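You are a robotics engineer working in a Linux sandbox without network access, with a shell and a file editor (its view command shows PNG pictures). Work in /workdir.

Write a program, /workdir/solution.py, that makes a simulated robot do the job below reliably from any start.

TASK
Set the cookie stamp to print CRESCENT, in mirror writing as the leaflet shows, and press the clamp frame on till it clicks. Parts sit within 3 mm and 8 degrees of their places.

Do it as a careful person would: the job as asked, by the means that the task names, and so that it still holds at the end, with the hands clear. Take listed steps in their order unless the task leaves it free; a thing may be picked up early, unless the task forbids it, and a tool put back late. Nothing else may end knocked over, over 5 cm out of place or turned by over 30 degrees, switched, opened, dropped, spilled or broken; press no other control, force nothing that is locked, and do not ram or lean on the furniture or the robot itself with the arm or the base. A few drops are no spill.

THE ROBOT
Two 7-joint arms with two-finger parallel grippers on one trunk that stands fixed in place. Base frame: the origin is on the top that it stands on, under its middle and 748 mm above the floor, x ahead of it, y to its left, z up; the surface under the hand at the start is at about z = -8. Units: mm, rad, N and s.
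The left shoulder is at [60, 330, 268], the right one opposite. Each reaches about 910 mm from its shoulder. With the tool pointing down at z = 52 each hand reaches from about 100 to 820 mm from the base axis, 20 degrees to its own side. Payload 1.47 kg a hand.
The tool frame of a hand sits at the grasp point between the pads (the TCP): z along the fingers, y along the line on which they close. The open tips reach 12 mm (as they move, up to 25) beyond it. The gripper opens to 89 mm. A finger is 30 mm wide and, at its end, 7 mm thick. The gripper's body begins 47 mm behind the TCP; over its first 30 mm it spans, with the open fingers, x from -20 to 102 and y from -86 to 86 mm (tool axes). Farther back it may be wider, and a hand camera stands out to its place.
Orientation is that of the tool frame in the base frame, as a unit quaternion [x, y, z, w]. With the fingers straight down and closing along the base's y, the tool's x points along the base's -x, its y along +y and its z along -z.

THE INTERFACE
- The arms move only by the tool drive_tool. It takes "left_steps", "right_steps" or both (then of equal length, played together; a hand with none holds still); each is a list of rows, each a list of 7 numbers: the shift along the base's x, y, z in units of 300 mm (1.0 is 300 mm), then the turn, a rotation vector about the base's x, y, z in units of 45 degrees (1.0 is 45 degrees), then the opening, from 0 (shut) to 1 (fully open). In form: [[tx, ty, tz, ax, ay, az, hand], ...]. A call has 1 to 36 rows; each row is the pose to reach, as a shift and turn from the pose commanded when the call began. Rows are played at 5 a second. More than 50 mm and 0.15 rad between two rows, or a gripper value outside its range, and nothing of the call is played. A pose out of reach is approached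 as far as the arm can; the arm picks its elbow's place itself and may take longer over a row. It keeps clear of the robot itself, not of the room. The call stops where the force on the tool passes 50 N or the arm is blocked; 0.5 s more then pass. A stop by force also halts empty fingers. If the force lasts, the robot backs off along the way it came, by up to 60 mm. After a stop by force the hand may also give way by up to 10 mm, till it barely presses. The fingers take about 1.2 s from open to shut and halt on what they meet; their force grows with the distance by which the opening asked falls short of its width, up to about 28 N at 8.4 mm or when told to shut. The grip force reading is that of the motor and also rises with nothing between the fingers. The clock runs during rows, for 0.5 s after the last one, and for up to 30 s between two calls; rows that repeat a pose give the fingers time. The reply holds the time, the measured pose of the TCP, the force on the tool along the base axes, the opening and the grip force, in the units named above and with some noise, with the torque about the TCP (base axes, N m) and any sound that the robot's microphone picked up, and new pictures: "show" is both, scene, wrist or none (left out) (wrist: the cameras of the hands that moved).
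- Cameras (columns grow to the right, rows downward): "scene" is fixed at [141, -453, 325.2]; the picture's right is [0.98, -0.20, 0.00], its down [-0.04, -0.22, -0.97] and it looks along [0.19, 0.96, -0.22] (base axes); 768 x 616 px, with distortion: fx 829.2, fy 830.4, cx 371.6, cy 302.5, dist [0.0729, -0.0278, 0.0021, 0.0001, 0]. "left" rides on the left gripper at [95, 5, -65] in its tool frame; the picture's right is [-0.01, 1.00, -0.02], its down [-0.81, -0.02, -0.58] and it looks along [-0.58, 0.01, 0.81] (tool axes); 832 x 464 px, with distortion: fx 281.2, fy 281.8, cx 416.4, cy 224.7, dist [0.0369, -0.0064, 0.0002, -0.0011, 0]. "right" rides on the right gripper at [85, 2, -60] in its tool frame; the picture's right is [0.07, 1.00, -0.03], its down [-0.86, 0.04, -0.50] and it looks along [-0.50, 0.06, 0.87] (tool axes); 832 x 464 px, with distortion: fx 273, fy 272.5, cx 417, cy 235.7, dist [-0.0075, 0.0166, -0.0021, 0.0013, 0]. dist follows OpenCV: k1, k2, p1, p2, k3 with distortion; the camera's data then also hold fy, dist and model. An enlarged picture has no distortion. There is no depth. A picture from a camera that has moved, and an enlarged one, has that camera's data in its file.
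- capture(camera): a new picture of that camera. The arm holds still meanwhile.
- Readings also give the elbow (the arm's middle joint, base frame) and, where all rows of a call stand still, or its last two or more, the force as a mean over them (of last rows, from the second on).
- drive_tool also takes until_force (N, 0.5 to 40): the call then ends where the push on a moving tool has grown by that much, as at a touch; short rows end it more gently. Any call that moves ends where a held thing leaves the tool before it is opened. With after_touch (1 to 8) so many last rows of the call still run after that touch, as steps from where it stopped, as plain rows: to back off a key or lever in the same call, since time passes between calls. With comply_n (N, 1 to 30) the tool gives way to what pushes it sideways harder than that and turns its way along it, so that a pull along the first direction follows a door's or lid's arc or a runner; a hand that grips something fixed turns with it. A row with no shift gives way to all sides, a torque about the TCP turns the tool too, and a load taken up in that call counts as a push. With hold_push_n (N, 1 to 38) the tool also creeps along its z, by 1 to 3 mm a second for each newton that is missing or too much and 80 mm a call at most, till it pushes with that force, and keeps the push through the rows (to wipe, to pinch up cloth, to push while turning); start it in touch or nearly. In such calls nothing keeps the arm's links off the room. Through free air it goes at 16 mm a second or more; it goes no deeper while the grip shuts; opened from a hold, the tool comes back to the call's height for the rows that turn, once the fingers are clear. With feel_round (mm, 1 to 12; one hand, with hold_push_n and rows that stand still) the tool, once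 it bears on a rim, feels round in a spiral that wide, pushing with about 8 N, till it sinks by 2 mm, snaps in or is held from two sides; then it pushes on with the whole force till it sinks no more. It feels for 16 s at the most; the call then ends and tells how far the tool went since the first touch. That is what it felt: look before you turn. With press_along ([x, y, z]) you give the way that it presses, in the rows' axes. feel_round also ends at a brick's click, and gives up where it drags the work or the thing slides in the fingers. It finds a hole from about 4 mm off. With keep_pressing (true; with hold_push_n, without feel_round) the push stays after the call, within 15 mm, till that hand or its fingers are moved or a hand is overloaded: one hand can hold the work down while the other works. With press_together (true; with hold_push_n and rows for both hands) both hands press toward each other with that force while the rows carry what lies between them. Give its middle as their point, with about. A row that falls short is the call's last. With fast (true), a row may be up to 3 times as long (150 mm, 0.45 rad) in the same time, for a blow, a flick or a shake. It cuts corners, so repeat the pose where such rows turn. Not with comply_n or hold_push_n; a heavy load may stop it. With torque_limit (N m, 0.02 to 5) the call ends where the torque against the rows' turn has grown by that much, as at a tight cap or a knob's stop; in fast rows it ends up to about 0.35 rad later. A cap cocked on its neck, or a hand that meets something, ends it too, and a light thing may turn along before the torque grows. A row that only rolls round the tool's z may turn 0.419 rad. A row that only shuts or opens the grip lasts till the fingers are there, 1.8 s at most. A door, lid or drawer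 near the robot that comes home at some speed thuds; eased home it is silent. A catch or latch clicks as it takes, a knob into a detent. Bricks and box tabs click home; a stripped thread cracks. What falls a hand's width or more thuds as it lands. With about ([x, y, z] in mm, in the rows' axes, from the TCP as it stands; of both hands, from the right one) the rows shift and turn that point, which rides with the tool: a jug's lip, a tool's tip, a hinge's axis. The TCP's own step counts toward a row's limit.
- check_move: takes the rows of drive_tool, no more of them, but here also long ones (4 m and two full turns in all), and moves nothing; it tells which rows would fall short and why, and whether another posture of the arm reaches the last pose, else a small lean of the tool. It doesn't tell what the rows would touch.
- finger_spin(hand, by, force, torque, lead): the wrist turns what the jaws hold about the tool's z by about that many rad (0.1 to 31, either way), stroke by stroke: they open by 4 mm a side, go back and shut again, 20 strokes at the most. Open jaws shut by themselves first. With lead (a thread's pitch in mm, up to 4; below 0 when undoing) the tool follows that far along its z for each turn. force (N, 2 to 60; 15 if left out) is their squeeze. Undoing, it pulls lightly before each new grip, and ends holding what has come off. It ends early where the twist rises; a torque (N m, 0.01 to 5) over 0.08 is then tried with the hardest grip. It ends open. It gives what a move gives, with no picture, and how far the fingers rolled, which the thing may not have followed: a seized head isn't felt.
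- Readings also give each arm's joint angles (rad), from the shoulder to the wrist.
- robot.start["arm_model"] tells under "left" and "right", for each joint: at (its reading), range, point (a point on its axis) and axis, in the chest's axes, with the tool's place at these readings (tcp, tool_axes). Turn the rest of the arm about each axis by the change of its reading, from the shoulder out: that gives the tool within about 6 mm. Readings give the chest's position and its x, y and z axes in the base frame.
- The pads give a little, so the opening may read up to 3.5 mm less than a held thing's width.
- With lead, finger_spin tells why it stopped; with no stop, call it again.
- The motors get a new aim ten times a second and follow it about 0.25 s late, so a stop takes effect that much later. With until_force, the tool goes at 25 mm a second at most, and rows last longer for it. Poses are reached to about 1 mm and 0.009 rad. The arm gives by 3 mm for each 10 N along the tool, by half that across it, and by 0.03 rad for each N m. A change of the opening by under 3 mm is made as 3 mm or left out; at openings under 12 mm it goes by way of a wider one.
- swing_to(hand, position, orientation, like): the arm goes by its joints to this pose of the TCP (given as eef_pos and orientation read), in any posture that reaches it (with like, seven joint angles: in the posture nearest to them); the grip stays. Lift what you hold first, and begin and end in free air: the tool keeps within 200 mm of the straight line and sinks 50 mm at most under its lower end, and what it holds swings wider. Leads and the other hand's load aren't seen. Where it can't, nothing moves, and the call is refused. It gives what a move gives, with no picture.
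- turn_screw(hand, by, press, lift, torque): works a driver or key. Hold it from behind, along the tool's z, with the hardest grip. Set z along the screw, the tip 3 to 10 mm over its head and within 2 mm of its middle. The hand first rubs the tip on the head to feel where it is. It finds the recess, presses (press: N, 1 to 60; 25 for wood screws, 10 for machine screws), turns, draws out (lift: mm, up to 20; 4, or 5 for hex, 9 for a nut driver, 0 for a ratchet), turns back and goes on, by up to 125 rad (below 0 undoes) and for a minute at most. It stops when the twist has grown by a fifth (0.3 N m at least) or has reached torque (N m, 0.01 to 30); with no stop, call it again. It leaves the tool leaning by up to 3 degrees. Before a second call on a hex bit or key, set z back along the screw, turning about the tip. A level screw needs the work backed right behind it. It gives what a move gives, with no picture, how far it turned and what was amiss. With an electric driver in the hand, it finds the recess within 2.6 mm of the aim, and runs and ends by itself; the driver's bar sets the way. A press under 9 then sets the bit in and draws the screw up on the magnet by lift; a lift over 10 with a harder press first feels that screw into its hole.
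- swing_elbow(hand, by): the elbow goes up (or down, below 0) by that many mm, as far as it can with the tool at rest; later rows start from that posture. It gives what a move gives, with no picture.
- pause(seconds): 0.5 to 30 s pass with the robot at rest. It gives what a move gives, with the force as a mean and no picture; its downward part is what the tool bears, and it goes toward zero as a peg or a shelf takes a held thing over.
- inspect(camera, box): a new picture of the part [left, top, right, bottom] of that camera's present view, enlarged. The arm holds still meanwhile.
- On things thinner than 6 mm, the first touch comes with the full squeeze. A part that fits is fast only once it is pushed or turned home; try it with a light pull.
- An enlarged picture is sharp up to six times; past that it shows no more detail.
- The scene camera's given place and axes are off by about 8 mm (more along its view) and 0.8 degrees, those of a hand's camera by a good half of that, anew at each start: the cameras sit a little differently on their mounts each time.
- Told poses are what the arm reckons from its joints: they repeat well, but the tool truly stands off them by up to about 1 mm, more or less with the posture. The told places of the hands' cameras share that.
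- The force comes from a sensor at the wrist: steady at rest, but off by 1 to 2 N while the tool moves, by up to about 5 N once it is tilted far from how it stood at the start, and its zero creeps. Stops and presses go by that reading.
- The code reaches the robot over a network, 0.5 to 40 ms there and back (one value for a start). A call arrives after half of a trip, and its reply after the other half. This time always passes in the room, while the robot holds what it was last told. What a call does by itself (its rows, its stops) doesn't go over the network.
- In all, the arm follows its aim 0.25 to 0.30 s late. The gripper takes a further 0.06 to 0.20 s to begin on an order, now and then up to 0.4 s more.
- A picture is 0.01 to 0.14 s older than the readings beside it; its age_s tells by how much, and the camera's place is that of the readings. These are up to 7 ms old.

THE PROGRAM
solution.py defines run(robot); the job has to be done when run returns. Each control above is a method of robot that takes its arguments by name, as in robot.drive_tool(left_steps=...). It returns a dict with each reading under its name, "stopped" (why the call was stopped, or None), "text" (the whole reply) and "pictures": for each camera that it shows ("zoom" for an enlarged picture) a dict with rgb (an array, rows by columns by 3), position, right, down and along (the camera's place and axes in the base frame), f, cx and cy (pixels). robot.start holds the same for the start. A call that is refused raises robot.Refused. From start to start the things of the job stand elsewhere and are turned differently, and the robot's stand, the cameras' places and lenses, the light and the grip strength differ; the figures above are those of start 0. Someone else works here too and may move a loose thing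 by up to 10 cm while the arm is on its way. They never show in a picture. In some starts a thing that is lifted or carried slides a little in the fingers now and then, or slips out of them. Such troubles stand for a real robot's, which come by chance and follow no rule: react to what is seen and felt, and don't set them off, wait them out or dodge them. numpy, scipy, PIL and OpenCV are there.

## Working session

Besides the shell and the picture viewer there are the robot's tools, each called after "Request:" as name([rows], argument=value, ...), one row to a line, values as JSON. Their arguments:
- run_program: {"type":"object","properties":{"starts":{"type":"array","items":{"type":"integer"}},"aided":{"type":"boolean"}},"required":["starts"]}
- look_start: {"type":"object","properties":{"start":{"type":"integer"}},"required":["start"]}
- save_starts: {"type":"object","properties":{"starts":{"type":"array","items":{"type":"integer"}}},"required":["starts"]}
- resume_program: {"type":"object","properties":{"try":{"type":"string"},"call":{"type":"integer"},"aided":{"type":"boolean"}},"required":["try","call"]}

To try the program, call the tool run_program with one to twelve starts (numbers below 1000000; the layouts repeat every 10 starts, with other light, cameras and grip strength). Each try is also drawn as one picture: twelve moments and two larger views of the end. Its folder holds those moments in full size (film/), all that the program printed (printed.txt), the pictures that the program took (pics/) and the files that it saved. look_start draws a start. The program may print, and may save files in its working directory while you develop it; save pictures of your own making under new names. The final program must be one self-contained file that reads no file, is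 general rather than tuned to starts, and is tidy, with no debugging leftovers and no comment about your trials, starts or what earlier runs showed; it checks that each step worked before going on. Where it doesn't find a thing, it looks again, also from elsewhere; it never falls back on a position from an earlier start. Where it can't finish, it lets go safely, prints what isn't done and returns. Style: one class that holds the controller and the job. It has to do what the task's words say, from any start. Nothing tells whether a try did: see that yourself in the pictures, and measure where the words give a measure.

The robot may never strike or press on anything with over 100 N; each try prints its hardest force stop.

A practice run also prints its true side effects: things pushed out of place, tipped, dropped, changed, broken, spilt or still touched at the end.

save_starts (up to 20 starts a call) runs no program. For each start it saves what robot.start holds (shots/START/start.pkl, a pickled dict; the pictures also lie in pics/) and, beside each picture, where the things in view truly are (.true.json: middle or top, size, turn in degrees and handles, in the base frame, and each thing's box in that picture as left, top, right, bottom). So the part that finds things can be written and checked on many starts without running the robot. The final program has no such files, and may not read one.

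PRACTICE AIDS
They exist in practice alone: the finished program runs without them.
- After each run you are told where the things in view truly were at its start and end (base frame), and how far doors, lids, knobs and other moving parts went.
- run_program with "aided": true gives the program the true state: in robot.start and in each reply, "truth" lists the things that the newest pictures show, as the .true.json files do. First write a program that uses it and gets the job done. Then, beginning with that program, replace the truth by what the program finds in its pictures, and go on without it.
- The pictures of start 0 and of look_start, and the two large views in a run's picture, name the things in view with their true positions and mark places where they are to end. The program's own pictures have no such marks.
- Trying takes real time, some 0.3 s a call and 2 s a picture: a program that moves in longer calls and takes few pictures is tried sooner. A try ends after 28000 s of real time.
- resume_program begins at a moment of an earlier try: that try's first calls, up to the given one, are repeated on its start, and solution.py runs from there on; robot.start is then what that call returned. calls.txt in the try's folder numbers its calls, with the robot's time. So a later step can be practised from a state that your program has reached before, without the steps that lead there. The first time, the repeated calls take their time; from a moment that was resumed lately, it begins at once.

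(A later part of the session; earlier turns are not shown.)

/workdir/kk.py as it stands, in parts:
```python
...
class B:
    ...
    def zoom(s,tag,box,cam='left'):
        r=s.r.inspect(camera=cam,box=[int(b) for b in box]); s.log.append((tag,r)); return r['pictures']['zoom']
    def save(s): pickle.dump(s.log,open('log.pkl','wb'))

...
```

View /workdir/v/leaflets.png

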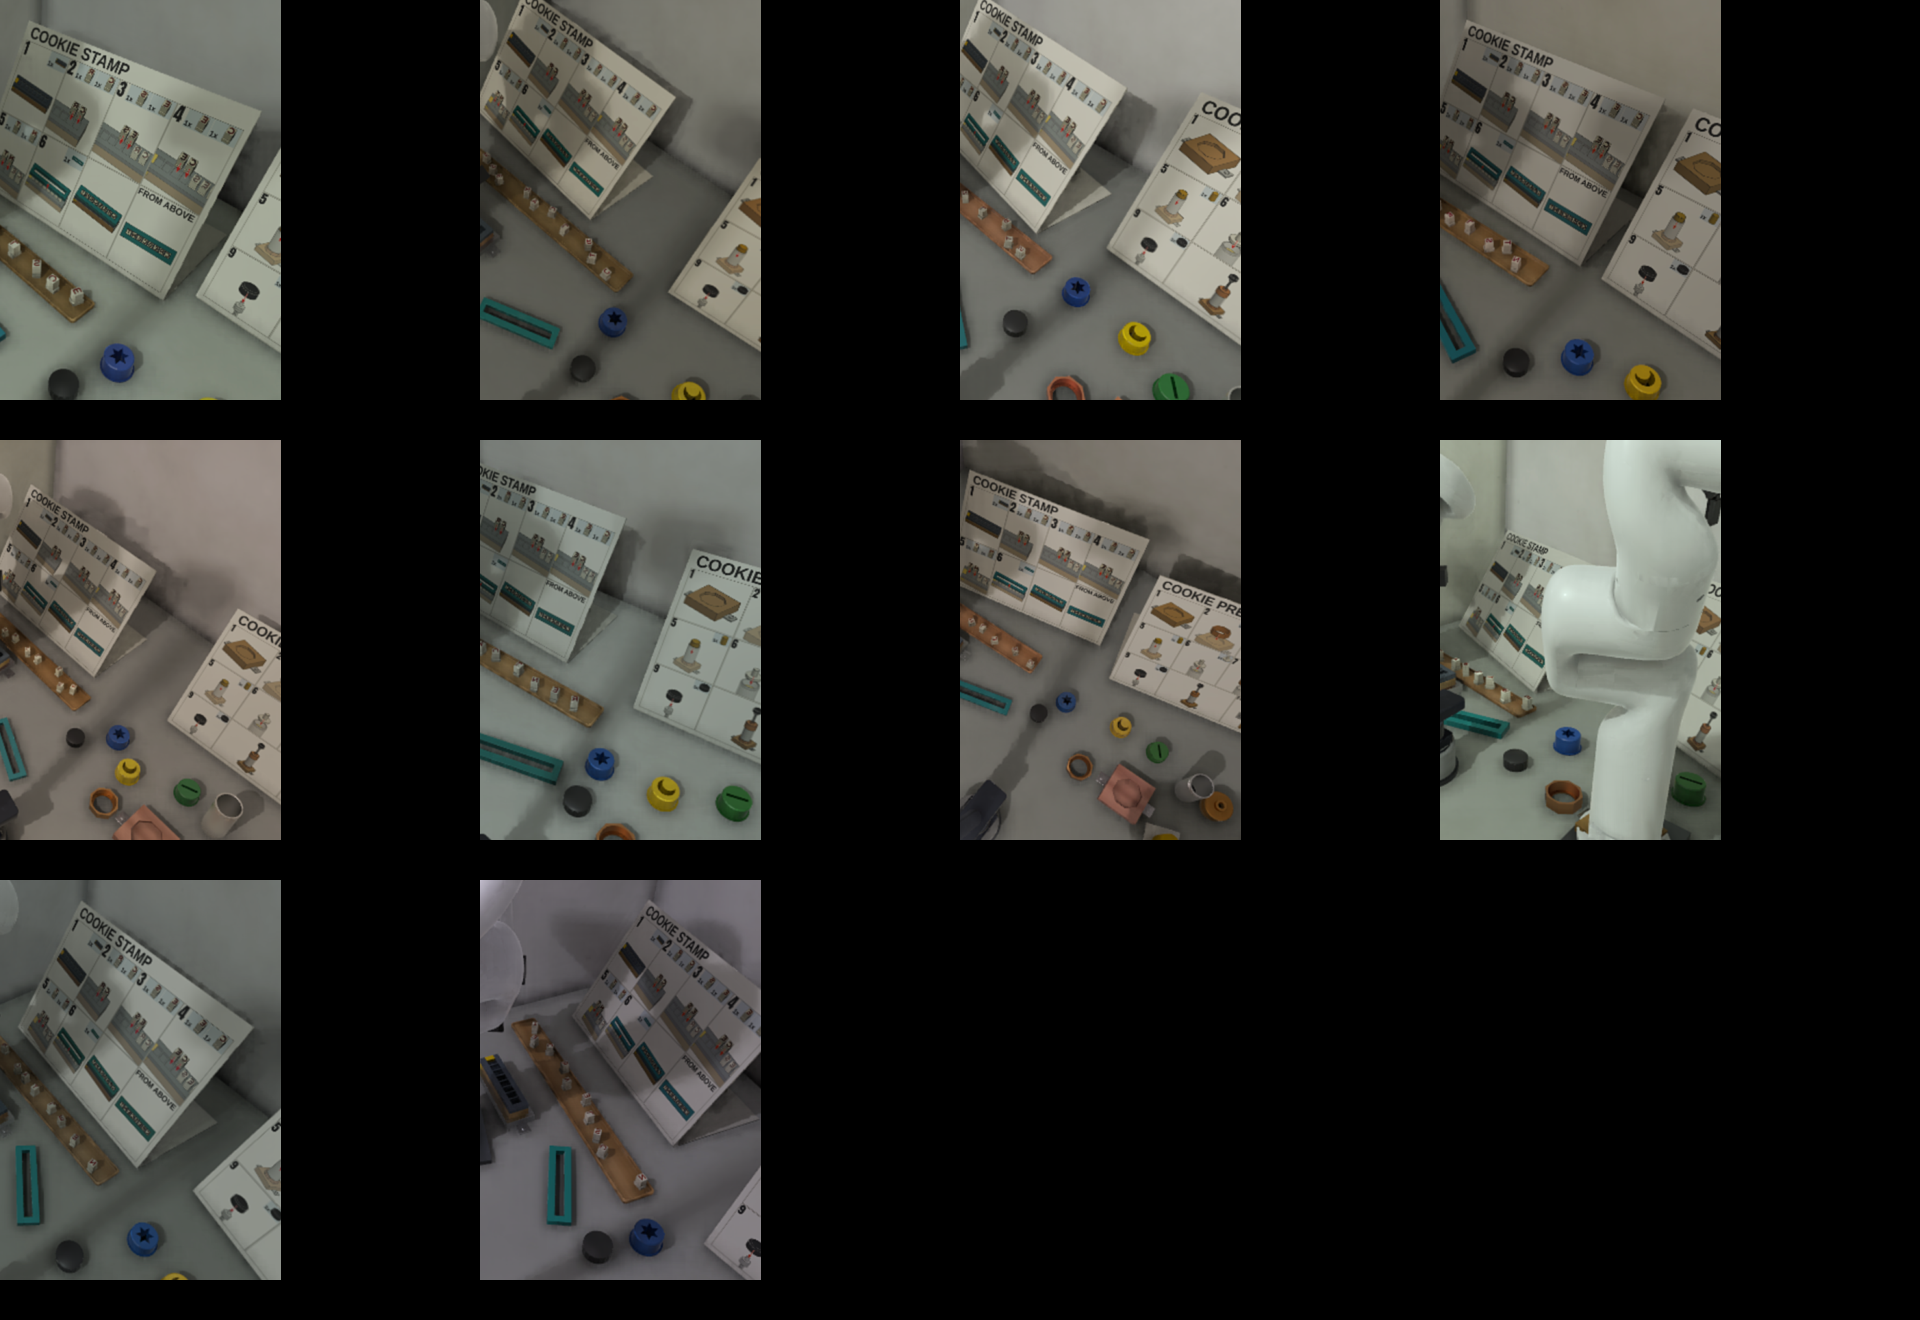

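Request:
run_program(starts=[500,501,502,503,504,505,506,507,508,509,517,519])

```text
start 500: the program ran to its end; ended at 435 s after 332 calls; force stops 0; side effects: none; picture: runs/021_start500/film.png
truly, at the start (base frame, mm): letter c block middle [340.0, 426.0, 9.0], turned 95.0 degrees; letter r block middle [355.0, 375.0, 9.0], turned -104.0 degrees; letter e block middle [374.0, 115.0, 9.0], turned 75.0 degrees; letter s block middle [362.0, 198.0, 9.0], turned 137.0 degrees; letter c block middle [361.0, 157.0, 9.0], turned 3.0 degrees; letter e block middle [359.0, 314.0, 9.0], turned -111.0 degrees; letter n block middle [343.0, 466.0, 9.0], turned 48.0 degrees; letter t block middle [339.0, 523.0, 9.0], turned 29.0 degrees; clamp frame middle [226.0, 218.0, -2.0], turned -89.0 degrees; leaflet middle [555.0, 264.0, 131.0], turned -83.0 degrees; star die middle [343.0, -2.0, 6.0], turned -127.0 degrees; leaflet middle [647.0, -206.0, 131.0], turned -85.0 degrees; crescent die middle [376.0, -130.0, 6.0], turned -69.0 degrees; stamp block middle [289.0, 355.0, 17.0], turned -87.0 degrees; letter a block middle [356.0, 343.0, 9.0], turned -84.0 degrees; ribbon die middle [428.0, -205.0, 6.0], turned -115.0 degrees
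truly, at the end (base frame, mm): letter c block middle [289.0, 364.0, 43.0], turned -86.0 degrees; letter r block middle [292.0, 309.0, 43.0], turned -87.0 degrees; letter e block middle [291.0, 327.0, 43.0], turned -87.0 degrees; letter s block middle [290.0, 345.0, 43.0], turned 93.0 degrees; letter c block middle [293.0, 290.0, 43.0], turned -87.0 degrees; letter e block middle [288.0, 382.0, 43.0], turned -86.0 degrees; letter n block middle [287.0, 401.0, 43.0], turned 92.0 degrees; letter t block middle [286.0, 418.0, 43.0], turned -87.0 degrees; clamp frame middle [289.0, 354.0, 44.0], turned -87.0 degrees; stamp block middle [289.0, 354.0, 17.0], turned -87.0 degrees; letter a block middle [355.0, 343.0, 9.0], turned -84.0 degrees; letter tray middle [356.0, 321.0, -4.0], turned -87.0 degrees; letter l block middle [359.0, 255.0, 9.0], turned 93.0 degrees; leaflet middle [555.0, 264.0, 131.0], turned -83.0 degrees; press barrel middle [377.0, -292.0, 40.0], turned -113.0 degrees; hand wheel middle [262.0, 21.0, 1.0], turned -46.0 degrees
The stamp is set to CRESCENT and the frame has clicked on.

start 501: the program ran to its end; ended at 434 s after 329 calls; force stops 0; side effects: none; picture: runs/021_start501/film.png
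truly, at the start (base frame, mm): letter c block middle [437.0, 236.0, 7.0], turned 21.0 degrees; letter r block middle [433.0, 137.0, 7.0], turned 136.0 degrees; letter e block middle [438.0, 433.0, 7.0], turned -177.0 degrees; letter s block middle [426.0, 400.0, 7.0], turned -156.0 degrees; letter c block middle [407.0, 72.0, 7.0], turned 177.0 degrees; letter e block middle [417.0, 371.0, 7.0], turned 70.0 degrees; letter n block middle [436.0, 305.0, 7.0], turned -66.0 degrees; letter t block middle [415.0, 112.0, 7.0], turned 30.0 degrees; clamp frame middle [224.0, 122.0, -3.0], turned -68.0 degrees; stamp block middle [294.0, 351.0, 14.0], turned -90.0 degrees; leaflet middle [600.0, 365.0, 119.0], turned -96.0 degrees; letter a block middle [425.0, 274.0, 7.0], turned -87.0 degrees; star die middle [346.0, 5.0, 6.0], turned -105.0 degrees; leaflet middle [585.0, -216.0, 119.0], turned -83.0 degrees; letter tray middle [425.0, 254.0, -4.0], turned -90.0 degrees; letter l block middle [424.0, 191.0, 7.0], turned 90.0 degrees
truly, at the end (base frame, mm): letter c block middle [294.0, 295.0, 37.0], turned -90.0 degrees; letter r block middle [295.0, 311.0, 37.0], turned -90.0 degrees; letter e block middle [295.0, 376.0, 37.0], turned -91.0 degrees; letter s block middle [295.0, 344.0, 37.0], turned 90.0 degrees; letter c block middle [295.0, 360.0, 37.0], turned -90.0 degrees; letter e block middle [295.0, 327.0, 37.0], turned -90.0 degrees; letter n block middle [295.0, 392.0, 37.0], turned -90.0 degrees; letter t block middle [295.0, 408.0, 37.0], turned -90.0 degrees; clamp frame middle [295.0, 352.0, 37.0], turned -90.0 degrees; stamp block middle [295.0, 352.0, 14.0], turned -90.0 degrees; letter a block middle [425.0, 274.0, 7.0], turned -87.0 degrees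; letter tray middle [425.0, 254.0, -4.0], turned -90.0 degrees; letter l block middle [424.0, 191.0, 7.0], turned 90.0 degrees; leaflet middle [600.0, 365.0, 119.0], turned -96.0 degrees; press barrel middle [270.0, -317.0, 41.0], turned -101.0 degrees; star die middle [346.0, 5.0, 6.0], turned -105.0 degrees
The stamp is set to CRESCENT and the frame has clicked on.

start 502: the program ran to its end; ended at 416 s after 314 calls; force stops 0; side effects: none; picture: runs/021_start502/film.png
truly, at the start (base frame, mm): letter c block middle [376.0, 424.0, 9.0], turned -154.0 degrees; letter r block middle [378.0, 195.0, 9.0], turned 86.0 degrees; letter e block middle [373.0, 472.0, 9.0], turned -24.0 degrees; letter s block middle [350.0, 127.0, 9.0], turned 5.0 degrees; letter c block middle [355.0, 401.0, 9.0], turned 94.0 degrees; letter e block middle [373.0, 523.0, 9.0], turned 117.0 degrees; letter n block middle [365.0, 311.0, 9.0], turned 146.0 degrees; letter t block middle [350.0, 160.0, 9.0], turned 37.0 degrees; clamp frame middle [175.0, 129.0, -1.0], turned -119.0 degrees; leaflet middle [597.0, -196.0, 137.0], turned -89.0 degrees; leaflet middle [549.0, 355.0, 137.0], turned -98.0 degrees; star die middle [366.0, 2.0, 6.0], turned -111.0 degrees; crescent die middle [371.0, -118.0, 6.0], turned -100.0 degrees; letter a block middle [362.0, 344.0, 9.0], turned -86.0 degrees; stamp block middle [273.0, 369.0, 16.0], turned -89.0 degrees; letter tray middle [362.0, 321.0, -2.0], turned -89.0 degrees
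truly, at the end (base frame, mm): letter c block middle [274.0, 377.0, 39.0], turned -90.0 degrees; letter r block middle [275.0, 328.0, 39.0], turned -89.0 degrees; letter e block middle [273.0, 394.0, 39.0], turned -89.0 degrees; letter s block middle [274.0, 361.0, 39.0], turned -89.0 degrees; letter c block middle [275.0, 312.0, 39.0], turned -88.0 degrees; letter e block middle [274.0, 344.0, 39.0], turned -89.0 degrees; letter n block middle [273.0, 410.0, 39.0], turned -89.0 degrees; letter t block middle [273.0, 427.0, 39.0], turned -89.0 degrees; clamp frame middle [274.0, 369.0, 40.0], turned -89.0 degrees; stamp block middle [274.0, 369.0, 16.0], turned -89.0 degrees; letter a block middle [361.0, 344.0, 9.0], turned -86.0 degrees; letter tray middle [362.0, 321.0, -2.0], turned -89.0 degrees; letter l block middle [363.0, 252.0, 9.0], turned 91.0 degrees; leaflet middle [549.0, 355.0, 137.0], turned -98.0 degrees; press barrel middle [352.0, -276.0, 42.0], turned -74.0 degrees; hand wheel middle [241.0, 31.0, 3.0], turned -31.0 degrees
The stamp is set to CRESCENT and the frame has clicked on.

start 503: the program ran to its end; ended at 441 s after 322 calls; force stops 0; side effects: none; picture: runs/021_start503/film.png
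truly, at the start (base frame, mm): letter c block middle [358.0, 462.0, 8.0], turned 79.0 degrees; letter r block middle [356.0, 547.0, 8.0], turned -73.0 degrees; letter e block middle [384.0, 330.0, 8.0], turned -1.0 degrees; letter s block middle [401.0, 227.0, 8.0], turned -119.0 degrees; letter c block middle [393.0, 413.0, 8.0], turned -92.0 degrees; letter e block middle [380.0, 500.0, 8.0], turned -109.0 degrees; letter n block middle [409.0, 161.0, 8.0], turned 117.0 degrees; letter t block middle [424.0, 202.0, 8.0], turned -129.0 degrees; clamp frame middle [245.0, 161.0, -3.0], turned -102.0 degrees; star die middle [362.0, -31.0, 5.0], turned -130.0 degrees; stamp block middle [267.0, 369.0, 16.0], turned -84.0 degrees; hand wheel middle [283.0, 23.0, 1.0], turned -91.0 degrees; letter a block middle [387.0, 378.0, 8.0], turned -77.0 degrees; letter tray middle [391.0, 355.0, -5.0], turned -80.0 degrees; crescent die middle [404.0, -118.0, 5.0], turned -28.0 degrees; leaflet middle [581.0, 327.0, 134.0], turned -83.0 degrees
truly, at the end (base frame, mm): letter c block middle [267.0, 377.0, 41.0], turned -84.0 degrees; letter r block middle [272.0, 324.0, 41.0], turned -84.0 degrees; letter e block middle [270.0, 342.0, 41.0], turned -84.0 degrees; letter s block middle [268.0, 360.0, 41.0], turned -84.0 degrees; letter c block middle [274.0, 306.0, 41.0], turned -84.0 degrees; letter e block middle [264.0, 395.0, 41.0], turned -84.0 degrees; letter n block middle [263.0, 412.0, 41.0], turned 96.0 degrees; letter t block middle [261.0, 430.0, 41.0], turned -85.0 degrees; clamp frame middle [267.0, 368.0, 41.0], turned -84.0 degrees; stamp block middle [267.0, 368.0, 16.0], turned -84.0 degrees; letter a block middle [386.0, 378.0, 8.0], turned -77.0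 degrees; letter tray middle [390.0, 355.0, -5.0], turned -80.0 degrees; letter l block middle [402.0, 287.0, 8.0], turned 100.0 degrees; leaflet middle [581.0, 327.0, 134.0], turned -83.0 degrees; press barrel middle [391.0, -258.0, 47.0], turned -37.0 degrees; hand wheel middle [283.0, 23.0, 1.0], turned -91.0 degrees
The stamp is set to CRESCENT and the frame has clicked on.

start 504: the program ran to its end; ended at 525 s after 388 calls; force stops 0; side effects: none; picture: runs/021_start504/film.png
truly, at the start (base frame, mm): letter c block middle [311.0, 353.0, 7.0], turned 157.0 degrees; letter r block middle [347.0, 203.0, 7.0], turned -60.0 degrees; letter e block middle [280.0, 482.0, 7.0], turned -92.0 degrees; letter s block middle [346.0, 263.0, 7.0], turned -79.0 degrees; letter c block middle [280.0, 547.0, 7.0], turned 12.0 degrees; letter e block middle [324.0, 223.0, 7.0], turned 120.0 degrees; letter n block middle [292.0, 437.0, 7.0], turned -91.0 degrees; letter t block middle [265.0, 582.0, 7.0], turned 146.0 degrees; clamp frame middle [144.0, 148.0, -4.0], turned -102.0 degrees; leaflet middle [473.0, 435.0, 122.0], turned -80.0 degrees; star die middle [365.0, 49.0, 5.0], turned -113.0 degrees; letter a block middle [307.0, 407.0, 7.0], turned -77.0 degrees; crescent die middle [334.0, -26.0, 5.0], turned -54.0 degrees; letter tray middle [310.0, 386.0, -5.0], turned -80.0 degrees; hand wheel middle [284.0, 96.0, 0.0], turned -112.0 degrees; letter l block middle [321.0, 321.0, 7.0], turned 100.0 degrees
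truly, at the end (base frame, mm): letter c block middle [237.0, 362.0, 36.0], turned -79.0 degrees; letter r block middle [234.0, 378.0, 36.0], turned -78.0 degrees; letter e block middle [231.0, 394.0, 36.0], turned -79.0 degrees; letter s block middle [228.0, 409.0, 36.0], turned 101.0 degrees; letter c block middle [224.0, 425.0, 36.0], turned -80.0 degrees; letter e block middle [221.0, 441.0, 36.0], turned -79.0 degrees; letter n block middle [218.0, 456.0, 36.0], turned -78.0 degrees; letter t block middle [215.0, 472.0, 36.0], turned -78.0 degrees; clamp frame middle [226.0, 417.0, 36.0], turned -78.0 degrees; stamp block middle [226.0, 417.0, 13.0], turned -79.0 degrees; letter a block middle [307.0, 407.0, 7.0], turned -77.0 degrees; letter tray middle [310.0, 386.0, -5.0], turned -80.0 degrees; letter l block middle [321.0, 321.0, 7.0], turned 100.0 degrees; leaflet middle [473.0, 435.0, 122.0], turned -80.0 degrees; hand wheel middle [284.0, 96.0, 0.0], turned -112.0 degrees; chilled dough log middle [297.0, -291.0, 25.0], turned -169.0 degrees
The stamp is set to CRESCENT and the frame has clicked on.

start 505: the program ran to its end; ended at 440 s after 331 calls; force stops 0; side effects: none; picture: runs/021_start505/film.png
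truly, at the start (base frame, mm): letter c block middle [362.0, 535.0, 7.0], turned -60.0 degrees; letter r block middle [386.0, 102.0, 7.0], turned -61.0 degrees; letter e block middle [380.0, 141.0, 7.0], turned -72.0 degrees; letter s block middle [375.0, 381.0, 7.0], turned 150.0 degrees; letter c block middle [382.0, 290.0, 7.0], turned 41.0 degrees; letter e block middle [365.0, 487.0, 7.0], turned 176.0 degrees; letter n block middle [374.0, 184.0, 7.0], turned 113.0 degrees; letter t block middle [372.0, 434.0, 7.0], turned -157.0 degrees; clamp frame middle [234.0, 114.0, -3.0], turned -70.0 degrees; leaflet middle [558.0, 389.0, 122.0], turned -89.0 degrees; star die middle [316.0, -2.0, 4.0], turned -71.0 degrees; leaflet middle [587.0, -167.0, 122.0], turned -80.0 degrees; letter l block middle [383.0, 231.0, 7.0], turned 94.0 degrees; crescent die middle [337.0, -104.0, 4.0], turned -96.0 degrees; letter a block middle [377.0, 326.0, 7.0], turned -83.0 degrees; hand wheel middle [240.0, -12.0, 1.0], turned -59.0 degrees
truly, at the end (base frame, mm): letter c block middle [247.0, 368.0, 40.0], turned -86.0 degrees; letter r block middle [251.0, 316.0, 40.0], turned -86.0 degrees; letter e block middle [250.0, 333.0, 40.0], turned -86.0 degrees; letter s block middle [248.0, 351.0, 40.0], turned -86.0 degrees; letter c block middle [252.0, 298.0, 40.0], turned -85.0 degrees; letter e block middle [246.0, 385.0, 40.0], turned -86.0 degrees; letter n block middle [244.0, 403.0, 40.0], turned -86.0 degrees; letter t block middle [243.0, 420.0, 40.0], turned -86.0 degrees; clamp frame middle [247.0, 359.0, 40.0], turned -85.0 degrees; stamp block middle [247.0, 359.0, 15.0], turned -86.0 degrees; letter a block middle [377.0, 326.0, 7.0], turned -83.0 degrees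; letter tray middle [378.0, 302.0, -5.0], turned -86.0 degrees; letter l block middle [383.0, 231.0, 7.0], turned 94.0 degrees; leaflet middle [558.0, 389.0, 122.0], turned -89.0 degrees; press barrel middle [359.0, -323.0, 41.0], turned -124.0 degrees; star die middle [316.0, -2.0, 4.0], turned -71.0 degrees
The stamp is set to CRESCENT and the frame has clicked on.

start 506: the program ran to its end; ended at 446 s after 323 calls; force stops 0; side effects: none; picture: runs/021_start506/film.png
truly, at the start (base frame, mm): letter c block middle [327.0, 397.0, 9.0], turned -74.0 degrees; letter r block middle [353.0, 175.0, 9.0], turned -36.0 degrees; letter e block middle [343.0, 231.0, 9.0], turned -131.0 degrees; letter s block middle [343.0, 450.0, 9.0], turned 82.0 degrees; letter c block middle [351.0, 126.0, 9.0], turned 6.0 degrees; letter e block middle [338.0, 514.0, 9.0], turned 146.0 degrees; letter n block middle [344.0, 305.0, 9.0], turned 55.0 degrees; letter t block middle [320.0, 478.0, 9.0], turned -22.0 degrees; clamp frame middle [214.0, 169.0, -2.0], turned -72.0 degrees; letter a block middle [341.0, 360.0, 9.0], turned -82.0 degrees; star die middle [332.0, 5.0, 6.0], turned -49.0 degrees; stamp block middle [265.0, 357.0, 15.0], turned -86.0 degrees; letter tray middle [343.0, 338.0, -3.0], turned -85.0 degrees; hand wheel middle [270.0, 38.0, 2.0], turned -102.0 degrees; leaflet middle [541.0, 253.0, 124.0], turned -76.0 degrees; letter l block middle [349.0, 274.0, 9.0], turned 95.0 degrees
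truly, at the end (base frame, mm): letter c block middle [270.0, 301.0, 38.0], turned -86.0 degrees; letter r block middle [268.0, 317.0, 38.0], turned -86.0 degrees; letter e block middle [268.0, 333.0, 38.0], turned -85.0 degrees; letter s block middle [266.0, 349.0, 38.0], turned -86.0 degrees; letter c block middle [265.0, 365.0, 38.0], turned -87.0 degrees; letter e block middle [264.0, 381.0, 38.0], turned -86.0 degrees; letter n block middle [263.0, 398.0, 38.0], turned 94.0 degrees; letter t block middle [262.0, 414.0, 38.0], turned -86.0 degrees; clamp frame middle [266.0, 357.0, 38.0], turned -86.0 degrees; stamp block middle [266.0, 357.0, 15.0], turned -86.0 degrees; letter a block middle [341.0, 360.0, 9.0], turned -82.0 degrees; letter tray middle [343.0, 338.0, -3.0], turned -85.0 degrees; letter l block middle [349.0, 274.0, 9.0], turned 95.0 degrees; leaflet middle [541.0, 253.0, 124.0], turned -76.0 degrees; hand wheel middle [270.0, 38.0, 2.0], turned -102.0 degrees; press barrel middle [342.0, -313.0, 42.0], turned -81.0 degrees
The stamp is set to CRESCENT and the frame has clicked on.

start 507: the program ran to its end; ended at 523 s after 380 calls; force stops 0; side effects: none; picture: runs/021_start507/film.png
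truly, at the start (base frame, mm): letter c block middle [309.0, 273.0, 10.0], turned 39.0 degrees; letter r block middle [259.0, 33.0, 10.0], turned 72.0 degrees; letter e block middle [266.0, -17.0, 10.0], turned -11.0 degrees; letter s block middle [296.0, 177.0, 10.0], turned 134.0 degrees; letter c block middle [338.0, 343.0, 10.0], turned 147.0 degrees; letter e block middle [319.0, 312.0, 10.0], turned -14.0 degrees; letter n block middle [330.0, 395.0, 10.0], turned 148.0 degrees; letter t block middle [284.0, 96.0, 10.0], turned -154.0 degrees; clamp frame middle [148.0, 44.0, -1.0], turned -74.0 degrees; leaflet middle [502.0, 161.0, 123.0], turned -114.0 degrees; letter a block middle [300.0, 212.0, 10.0], turned -98.0 degrees; stamp block middle [222.0, 231.0, 18.0], turned -100.0 degrees; letter l block middle [284.0, 128.0, 10.0], turned 79.0 degrees; letter tray middle [296.0, 191.0, -3.0], turned -101.0 degrees; star die middle [210.0, -147.0, 7.0], turned -121.0 degrees; hand wheel middle [108.0, -107.0, 3.0], turned -100.0 degrees
truly, at the end (base frame, mm): letter c block middle [211.0, 168.0, 44.0], turned -100.0 degrees; letter r block middle [215.0, 186.0, 44.0], turned -100.0 degrees; letter e block middle [217.0, 204.0, 44.0], turned -100.0 degrees; letter s block middle [220.0, 222.0, 44.0], turned 81.0 degrees; letter c block middle [223.0, 241.0, 44.0], turned -100.0 degrees; letter e block middle [227.0, 258.0, 44.0], turned -99.0 degrees; letter n block middle [230.0, 276.0, 44.0], turned 81.0 degrees; letter t block middle [233.0, 295.0, 44.0], turned -100.0 degrees; clamp frame middle [222.0, 231.0, 45.0], turned -100.0 degrees; stamp block middle [222.0, 231.0, 18.0], turned -100.0 degrees; letter a block middle [300.0, 212.0, 10.0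], turned -98.0 degrees; letter tray middle [296.0, 191.0, -3.0], turned -101.0 degrees; letter l block middle [284.0, 128.0, 10.0], turned 79.0 degrees; leaflet middle [502.0, 161.0, 123.0], turned -114.0 degrees; leaflet middle [404.0, -382.0, 123.0], turned -115.0 degrees; hand wheel middle [108.0, -107.0, 3.0], turned -100.0 degrees
The stamp is set to CRESCENT and the frame has clicked on.

start 508: the program ran to its end; ended at 435 s after 339 calls; force stops 0; side effects: none; picture: runs/021_start508/film.png
truly, at the start (base frame, mm): letter c block middle [371.0, 535.0, 8.0], turned 45.0 degrees; letter r block middle [391.0, 428.0, 8.0], turned 11.0 degrees; letter e block middle [378.0, 194.0, 8.0], turned 168.0 degrees; letter s block middle [372.0, 460.0, 8.0], turned 166.0 degrees; letter c block middle [382.0, 360.0, 8.0], turned -114.0 degrees; letter e block middle [372.0, 144.0, 8.0], turned -77.0 degrees; letter n block middle [366.0, 84.0, 8.0], turned 103.0 degrees; letter t block middle [379.0, 289.0, 8.0], turned -82.0 degrees; clamp frame middle [251.0, 127.0, -3.0], turned -122.0 degrees; leaflet middle [549.0, 254.0, 132.0], turned -93.0 degrees; letter l block middle [380.0, 231.0, 8.0], turned 89.0 degrees; letter a block middle [381.0, 329.0, 8.0], turned -88.0 degrees; star die middle [352.0, -62.0, 5.0], turned -134.0 degrees; stamp block middle [278.0, 339.0, 14.0], turned -90.0 degrees; letter tray middle [381.0, 304.0, -4.0], turned -91.0 degrees; hand wheel middle [236.0, -17.0, 2.0], turned -96.0 degrees
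truly, at the end (base frame, mm): letter c block middle [279.0, 348.0, 38.0], turned -90.0 degrees; letter r block middle [279.0, 298.0, 38.0], turned -90.0 degrees; letter e block middle [279.0, 315.0, 38.0], turned -90.0 degrees; letter s block middle [279.0, 331.0, 38.0], turned 89.0 degrees; letter c block middle [279.0, 283.0, 38.0], turned -90.0 degrees; letter e block middle [278.0, 364.0, 38.0], turned -90.0 degrees; letter n block middle [278.0, 381.0, 38.0], turned -90.0 degrees; letter t block middle [278.0, 397.0, 38.0], turned -90.0 degrees; clamp frame middle [278.0, 339.0, 38.0], turned -90.0 degrees; stamp block middle [278.0, 339.0, 14.0], turned -90.0 degrees; letter a block middle [381.0, 329.0, 8.0], turned -88.0 degrees; letter tray middle [381.0, 304.0, -4.0], turned -91.0 degrees; letter l block middle [380.0, 231.0, 8.0], turned 89.0 degrees; leaflet middle [549.0, 254.0, 132.0], turned -93.0 degrees; press barrel middle [260.0, -356.0, 47.0], turned -51.0 degrees; leaflet middle [551.0, -282.0, 132.0], turned -99.0 degrees
Setback with E: the fingers didn't get it square
The stamp is set to CRESCENT and the frame has clicked on.

start 509: the program ran to its end; ended at 549 s after 385 calls; force stops 0; side effects: none; picture: runs/021_start509/film.png
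truly, at the start (base frame, mm): letter c block middle [302.0, 511.0, 6.0], turned 71.0 degrees; letter r block middle [317.0, 455.0, 6.0], turned -79.0 degrees; letter e block middle [277.0, 542.0, 6.0], turned -49.0 degrees; letter s block middle [328.0, 279.0, 6.0], turned -28.0 degrees; letter c block middle [326.0, 244.0, 6.0], turned 42.0 degrees; letter e block middle [334.0, 364.0, 6.0], turned -78.0 degrees; letter n block middle [367.0, 176.0, 6.0], turned 17.0 degrees; letter t block middle [288.0, 585.0, 6.0], turned 159.0 degrees; clamp frame middle [242.0, 201.0, -4.0], turned -106.0 degrees; leaflet middle [594.0, -64.0, 113.0], turned -61.0 degrees; leaflet middle [503.0, 448.0, 113.0], turned -79.0 degrees; star die middle [342.0, 83.0, 5.0], turned -84.0 degrees; crescent die middle [349.0, -33.0, 5.0], turned -50.0 degrees; ribbon die middle [405.0, -133.0, 5.0], turned -54.0 degrees; hand wheel middle [266.0, 82.0, 1.0], turned -36.0 degrees; letter a block middle [310.0, 410.0, 6.0], turned -76.0 degrees
truly, at the end (base frame, mm): letter c block middle [188.0, 427.0, 35.0], turned -77.0 degrees; letter r block middle [198.0, 380.0, 35.0], turned -77.0 degrees; letter e block middle [194.0, 396.0, 35.0], turned -78.0 degrees; letter s block middle [191.0, 411.0, 35.0], turned -78.0 degrees; letter c block middle [201.0, 365.0, 35.0], turned -77.0 degrees; letter e block middle [184.0, 442.0, 35.0], turned -78.0 degrees; letter n block middle [181.0, 458.0, 35.0], turned -78.0 degrees; letter t block middle [178.0, 473.0, 35.0], turned -78.0 degrees; clamp frame middle [189.0, 419.0, 36.0], turned -77.0 degrees; stamp block middle [189.0, 419.0, 12.0], turned -78.0 degrees; letter a block middle [309.0, 410.0, 6.0], turned -76.0 degrees;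 letter tray middle [314.0, 388.0, -5.0], turned -79.0 degrees; letter l block middle [327.0, 320.0, 6.0], turned 101.0 degrees; leaflet middle [503.0, 448.0, 113.0], turned -79.0 degrees; press barrel middle [355.0, -211.0, 44.0], turned -78.0 degrees; hand wheel middle [266.0, 82.0, 1.0], turned -36.0 degrees
The stamp is set to CRESCENT and the frame has clicked on.

start 517: the program ran to its end; ended at 532 s after 380 calls; force stops 0; side effects: none; picture: runs/021_start517/film.png
truly, at the start (base frame, mm): letter c block middle [309.0, 273.0, 10.0], turned 39.0 degrees; letter r block middle [259.0, 33.0, 10.0], turned 72.0 degrees; letter e block middle [266.0, -17.0, 10.0], turned -11.0 degrees; letter s block middle [296.0, 177.0, 10.0], turned 134.0 degrees; letter c block middle [338.0, 343.0, 10.0], turned 147.0 degrees; letter e block middle [319.0, 312.0, 10.0], turned -14.0 degrees; letter n block middle [330.0, 395.0, 10.0], turned 148.0 degrees; letter t block middle [284.0, 96.0, 10.0], turned -154.0 degrees; clamp frame middle [148.0, 44.0, -1.0], turned -74.0 degrees; leaflet middle [502.0, 161.0, 123.0], turned -114.0 degrees; stamp block middle [222.0, 231.0, 18.0], turned -100.0 degrees; letter l block middle [284.0, 128.0, 10.0], turned 79.0 degrees; letter a block middle [300.0, 212.0, 10.0], turned -98.0 degrees; letter tray middle [296.0, 191.0, -3.0], turned -101.0 degrees; star die middle [210.0, -147.0, 7.0], turned -121.0 degrees
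truly, at the end (base frame, mm): letter c block middle [211.0, 168.0, 44.0], turned -100.0 degrees; letter r block middle [214.0, 186.0, 44.0], turned -100.0 degrees; letter e block middle [218.0, 204.0, 44.0], turned -100.0 degrees; letter s block middle [221.0, 222.0, 44.0], turned -100.0 degrees; letter c block middle [224.0, 241.0, 44.0], turned -100.0 degrees; letter e block middle [227.0, 259.0, 44.0], turned -100.0 degrees; letter n block middle [230.0, 277.0, 44.0], turned -100.0 degrees; letter t block middle [233.0, 294.0, 44.0], turned -100.0 degrees; clamp frame middle [222.0, 231.0, 45.0], turned -100.0 degrees; stamp block middle [222.0, 231.0, 18.0], turned -100.0 degrees; letter a block middle [300.0, 212.0, 10.0], turned -98.0 degrees; letter tray middle [296.0, 191.0, -3.0], turned -101.0 degrees; letter l block middle [284.0, 128.0, 10.0], turned 79.0 degrees; leaflet middle [502.0, 161.0, 123.0], turned -114.0 degrees; leaflet middle [404.0, -382.0, 123.0], turned -115.0 degrees; hand wheel middle [108.0, -107.0, 3.0], turned -100.0 degrees
The stamp is set to CRESCENT and the frame has clicked on.

start 519: the program ran to its end; ended at 425 s after 340 calls; force stops 0; side effects: none; picture: runs/021_start519/film.png
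truly, at the start (base frame, mm): letter c block middle [302.0, 511.0, 6.0], turned 71.0 degrees; letter r block middle [317.0, 455.0, 6.0], turned -79.0 degrees; letter e block middle [277.0, 542.0, 6.0], turned -49.0 degrees; letter s block middle [328.0, 279.0, 6.0], turned -28.0 degrees; letter c block middle [326.0, 244.0, 6.0], turned 42.0 degrees; letter e block middle [334.0, 364.0, 6.0], turned -78.0 degrees; letter n block middle [367.0, 176.0, 6.0], turned 17.0 degrees; letter t block middle [288.0, 585.0, 6.0], turned 159.0 degrees; clamp frame middle [242.0, 201.0, -4.0], turned -106.0 degrees; leaflet middle [503.0, 448.0, 113.0], turned -79.0 degrees; leaflet middle [594.0, -64.0, 113.0], turned -61.0 degrees; letter a block middle [310.0, 410.0, 6.0], turned -76.0 degrees; letter tray middle [314.0, 388.0, -5.0], turned -79.0 degrees; letter l block middle [327.0, 320.0, 6.0], turned 101.0 degrees; star die middle [342.0, 83.0, 5.0], turned -84.0 degrees; crescent die middle [349.0, -33.0, 5.0], turned -50.0 degrees
truly, at the end (base frame, mm): letter c block middle [201.0, 364.0, 35.0], turned -79.0 degrees; letter r block middle [198.0, 379.0, 35.0], turned -77.0 degrees; letter e block middle [184.0, 441.0, 35.0], turned -78.0 degrees; letter s block middle [191.0, 410.0, 35.0], turned -77.0 degrees; letter c block middle [188.0, 426.0, 35.0], turned -77.0 degrees; letter e block middle [195.0, 395.0, 35.0], turned -78.0 degrees; letter n block middle [181.0, 456.0, 35.0], turned -77.0 degrees; letter t block middle [178.0, 472.0, 35.0], turned -78.0 degrees; clamp frame middle [190.0, 418.0, 36.0], turned -77.0 degrees; stamp block middle [190.0, 418.0, 12.0], turned -78.0 degrees; letter a block middle [310.0, 411.0, 6.0], turned -76.0 degrees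; letter tray middle [314.0, 388.0, -5.0], turned -79.0 degrees; letter l block middle [327.0, 320.0, 6.0], turned 101.0 degrees; leaflet middle [503.0, 448.0, 113.0], turned -79.0 degrees; press barrel middle [355.0, -211.0, 44.0], turned -78.0 degrees; hand wheel middle [266.0, 82.0, 1.0], turned -36.0 degrees
The stamp is set to CRESCENT and the frame has clicked on.
```

```bash
cd /workdir && ls runs/021_start508 && tail -12 runs/021_start508/calls.txt | cut -c1-220; grep -il "thud\|crack" runs/021*/calls.txt; python3 - <<'E'
import numpy as np
# true end poses from the run's report: stamp, frame, then C R E S C E N T along the row
D={500:[(289,354,-87),(289,354,-87),(293,290,-87),(292,309,-87),(291,327,-87),(290,345,93),(289,364,-86),(288,382,-86),(287,401,92),(286,418,-87)],
501:[(295,352,-90),(295,352,-90),(294,295,-90),(295,311,-90),(295,327,-90),(295,344,90),(295,360,-90),(295,376,-91),(295,392,-90),(295,408,-90)],
502:[(274,369,-89),(274,369,-89),(275,312,-88),(275,328,-89),(274,344,-89),(274,361,-89),(274,377,-90),(273,394,-89),(273,410,-89),(273,427,-89)],
503:[(267,368,-84),(267,368,-84),(274,306,-84),(272,324,-84),(270,342,-84),(268,360,-84),(267,377,-84),(264,395,-84),(263,412,96),(261,430,-85)],
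504:[(226,417,-79),(226,417,-78),(237,362,-79),(234,378,-78),(231,394,-79),(228,409,101),(224,425,-80),(221,441,-79),(218,456,-78),(215,472,-78)],
505:[(247,359,-86),(247,359,-85),(252,298,-85),(251,316,-86),(250,333,-86),(248,351,-86),(247,368,-86),(246,385,-86),(244,403,-86),(243,420,-86)],
506:[(266,357,-86),(266,357,-86),(270,301,-86),(268,317,-86),(268,333,-85),(266,349,-86),(265,365,-87),(264,381,-86),(263,398,94),(262,414,-86)],
507:[(222,231,-100),(222,231,-100),(211,168,-100),(215,186,-100),(217,204,-100),(220,222,81),(223,241,-100),(227,258,-99),(230,276,81),(233,295,-100)],
508:[(278,339,-90),(278,339,-90),(279,283,-90),(279,298,-90),(279,315,-90),(279,331,89),(279,348,-90),(278,364,-90),(278,381,-90),(278,397,-90)],
509:[(189,419,-78),(189,419,-77),(201,365,-77),(198,380,-77),(194,396,-78),(191,411,-78),(188,427,-77),(184,442,-78),(181,458,-78),(178,473,-78)],
517:[(222,231,-100),(222,231,-100),(211,168,-100),(214,186,-100),(218,204,-100),(221,222,-100),(224,241,-100),(227,259,-100),(230,277,-100),(233,294,-100)],
519:[(190,418,-78),(190,418,-77),(201,364,-79),(198,379,-77),(195,395,-78),(191,410,-77),(188,426,-77),(184,441,-78),(181,456,-77),(178,472,-78)]}
for s,v in D.items():
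    v=np.array(v,float); a=np.radians(v[0,2]); u=np.array([np.cos(a),np.sin(a)]); k=3.5-np.arange(8)
    d=v[2:,:2]-v[0,:2]; pitch=(d@u)@k/(k@k)
    off=np.linalg.norm(d-np.outer(k*pitch,u),axis=1)
    fold=np.array([180,360,360,360,180,360,360,180,360]); t=(v[1:,2]-v[0,2]+fold/2)%fold-fold/2
    print(s,'pitch %.1f worst off %.1f mm, worst turn %.0f deg'%(pitch,off.max(),abs(t).max()))
import glob
from PIL import Image, ImageDraw
M=Image.new('RGB',(3*554,4*309))
for i,s in enumerate(D):
    im=Image.open(sorted(glob.glob(f'runs/021_start{s}/pics/*zoom.png'))[-1]).convert('RGB').resize((554,309))
    ImageDraw.Draw(im).text((5,5),str(s),fill='yellow'); M.paste(im,((i%3)*554,(i//3)*309))
M.save('v/ends.png')
E
```

```text
calls.txt
film
film.png
pics
printed.txt
solution.py
328 418.4 s drive_tool
329 419.6 s drive_tool
330 420.6 s pause
331 420.7 s inspect
332 421.6 s swing_to
333 425.2 s drive_tool
334 426.9 s drive_tool
335 429.7 s drive_tool
336 431.8 s drive_tool
337 433.2 s drive_tool
338 434.3 s drive_tool
339 435.3 s drive_tool
500 pitch 18.4 worst off 1.2 mm, worst turn 1 deg
501 pitch 16.2 worst off 1.1 mm, worst turn 1 deg
502 pitch 16.4 worst off 0.7 mm, worst turn 1 deg
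503 pitch 17.8 worst off 0.9 mm, worst turn 1 deg
504 pitch 16.0 worst off 0.7 mm, worst turn 1 deg
505 pitch 17.5 worst off 1.2 mm, worst turn 1 deg
506 pitch 16.2 worst off 0.9 mm, worst turn 1 deg
507 pitch 18.4 worst off 1.1 mm, worst turn 1 deg
508 pitch 16.4 worst off 1.7 mm, worst turn 1 deg
509 pitch 15.8 worst off 0.8 mm, worst turn 1 deg
517 pitch 18.4 worst off 1.0 mm, worst turn 0 deg
519 pitch 15.8 worst off 1.1 mm, worst turn 1 deg
```

View /workdir/v/ends.png

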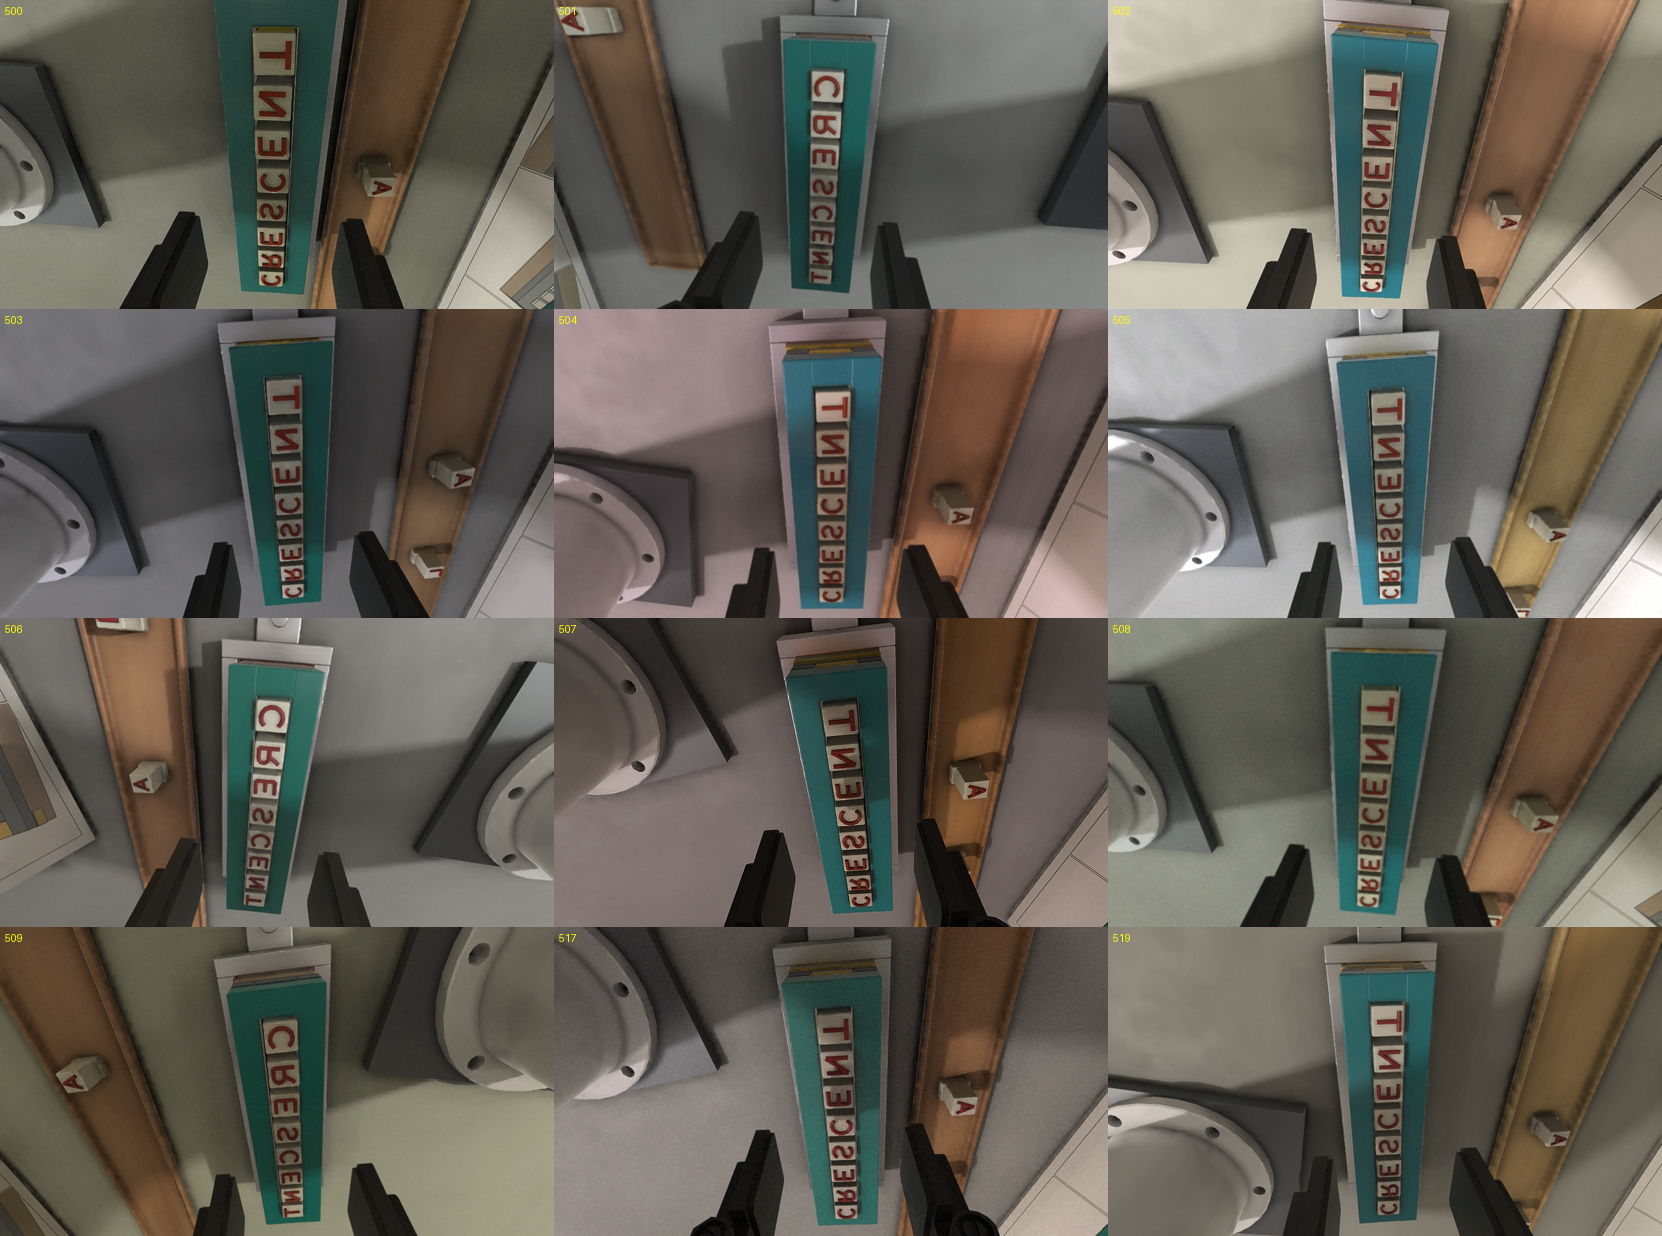

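```bash
cd /workdir && python3 - <<'E'
import glob
from PIL import Image, ImageDraw
ps=sorted(glob.glob('runs/021_start508/pics/*zoom.png')); print(len(ps))
ps=ps[18:60]
M=Image.new('RGB',(6*312,7*174))
for i,p in enumerate(ps):
    im=Image.open(p).convert('RGB').resize((312,174)); ImageDraw.Draw(im).text((4,4),p.split('/')[-1][:3],fill='yellow'); M.paste(im,((i%6)*312,(i//6)*174))
M.save('v/s508.png')
E
cmp solution.py runs/021_start508/solution.py && echo same
```

```text
69
same
```

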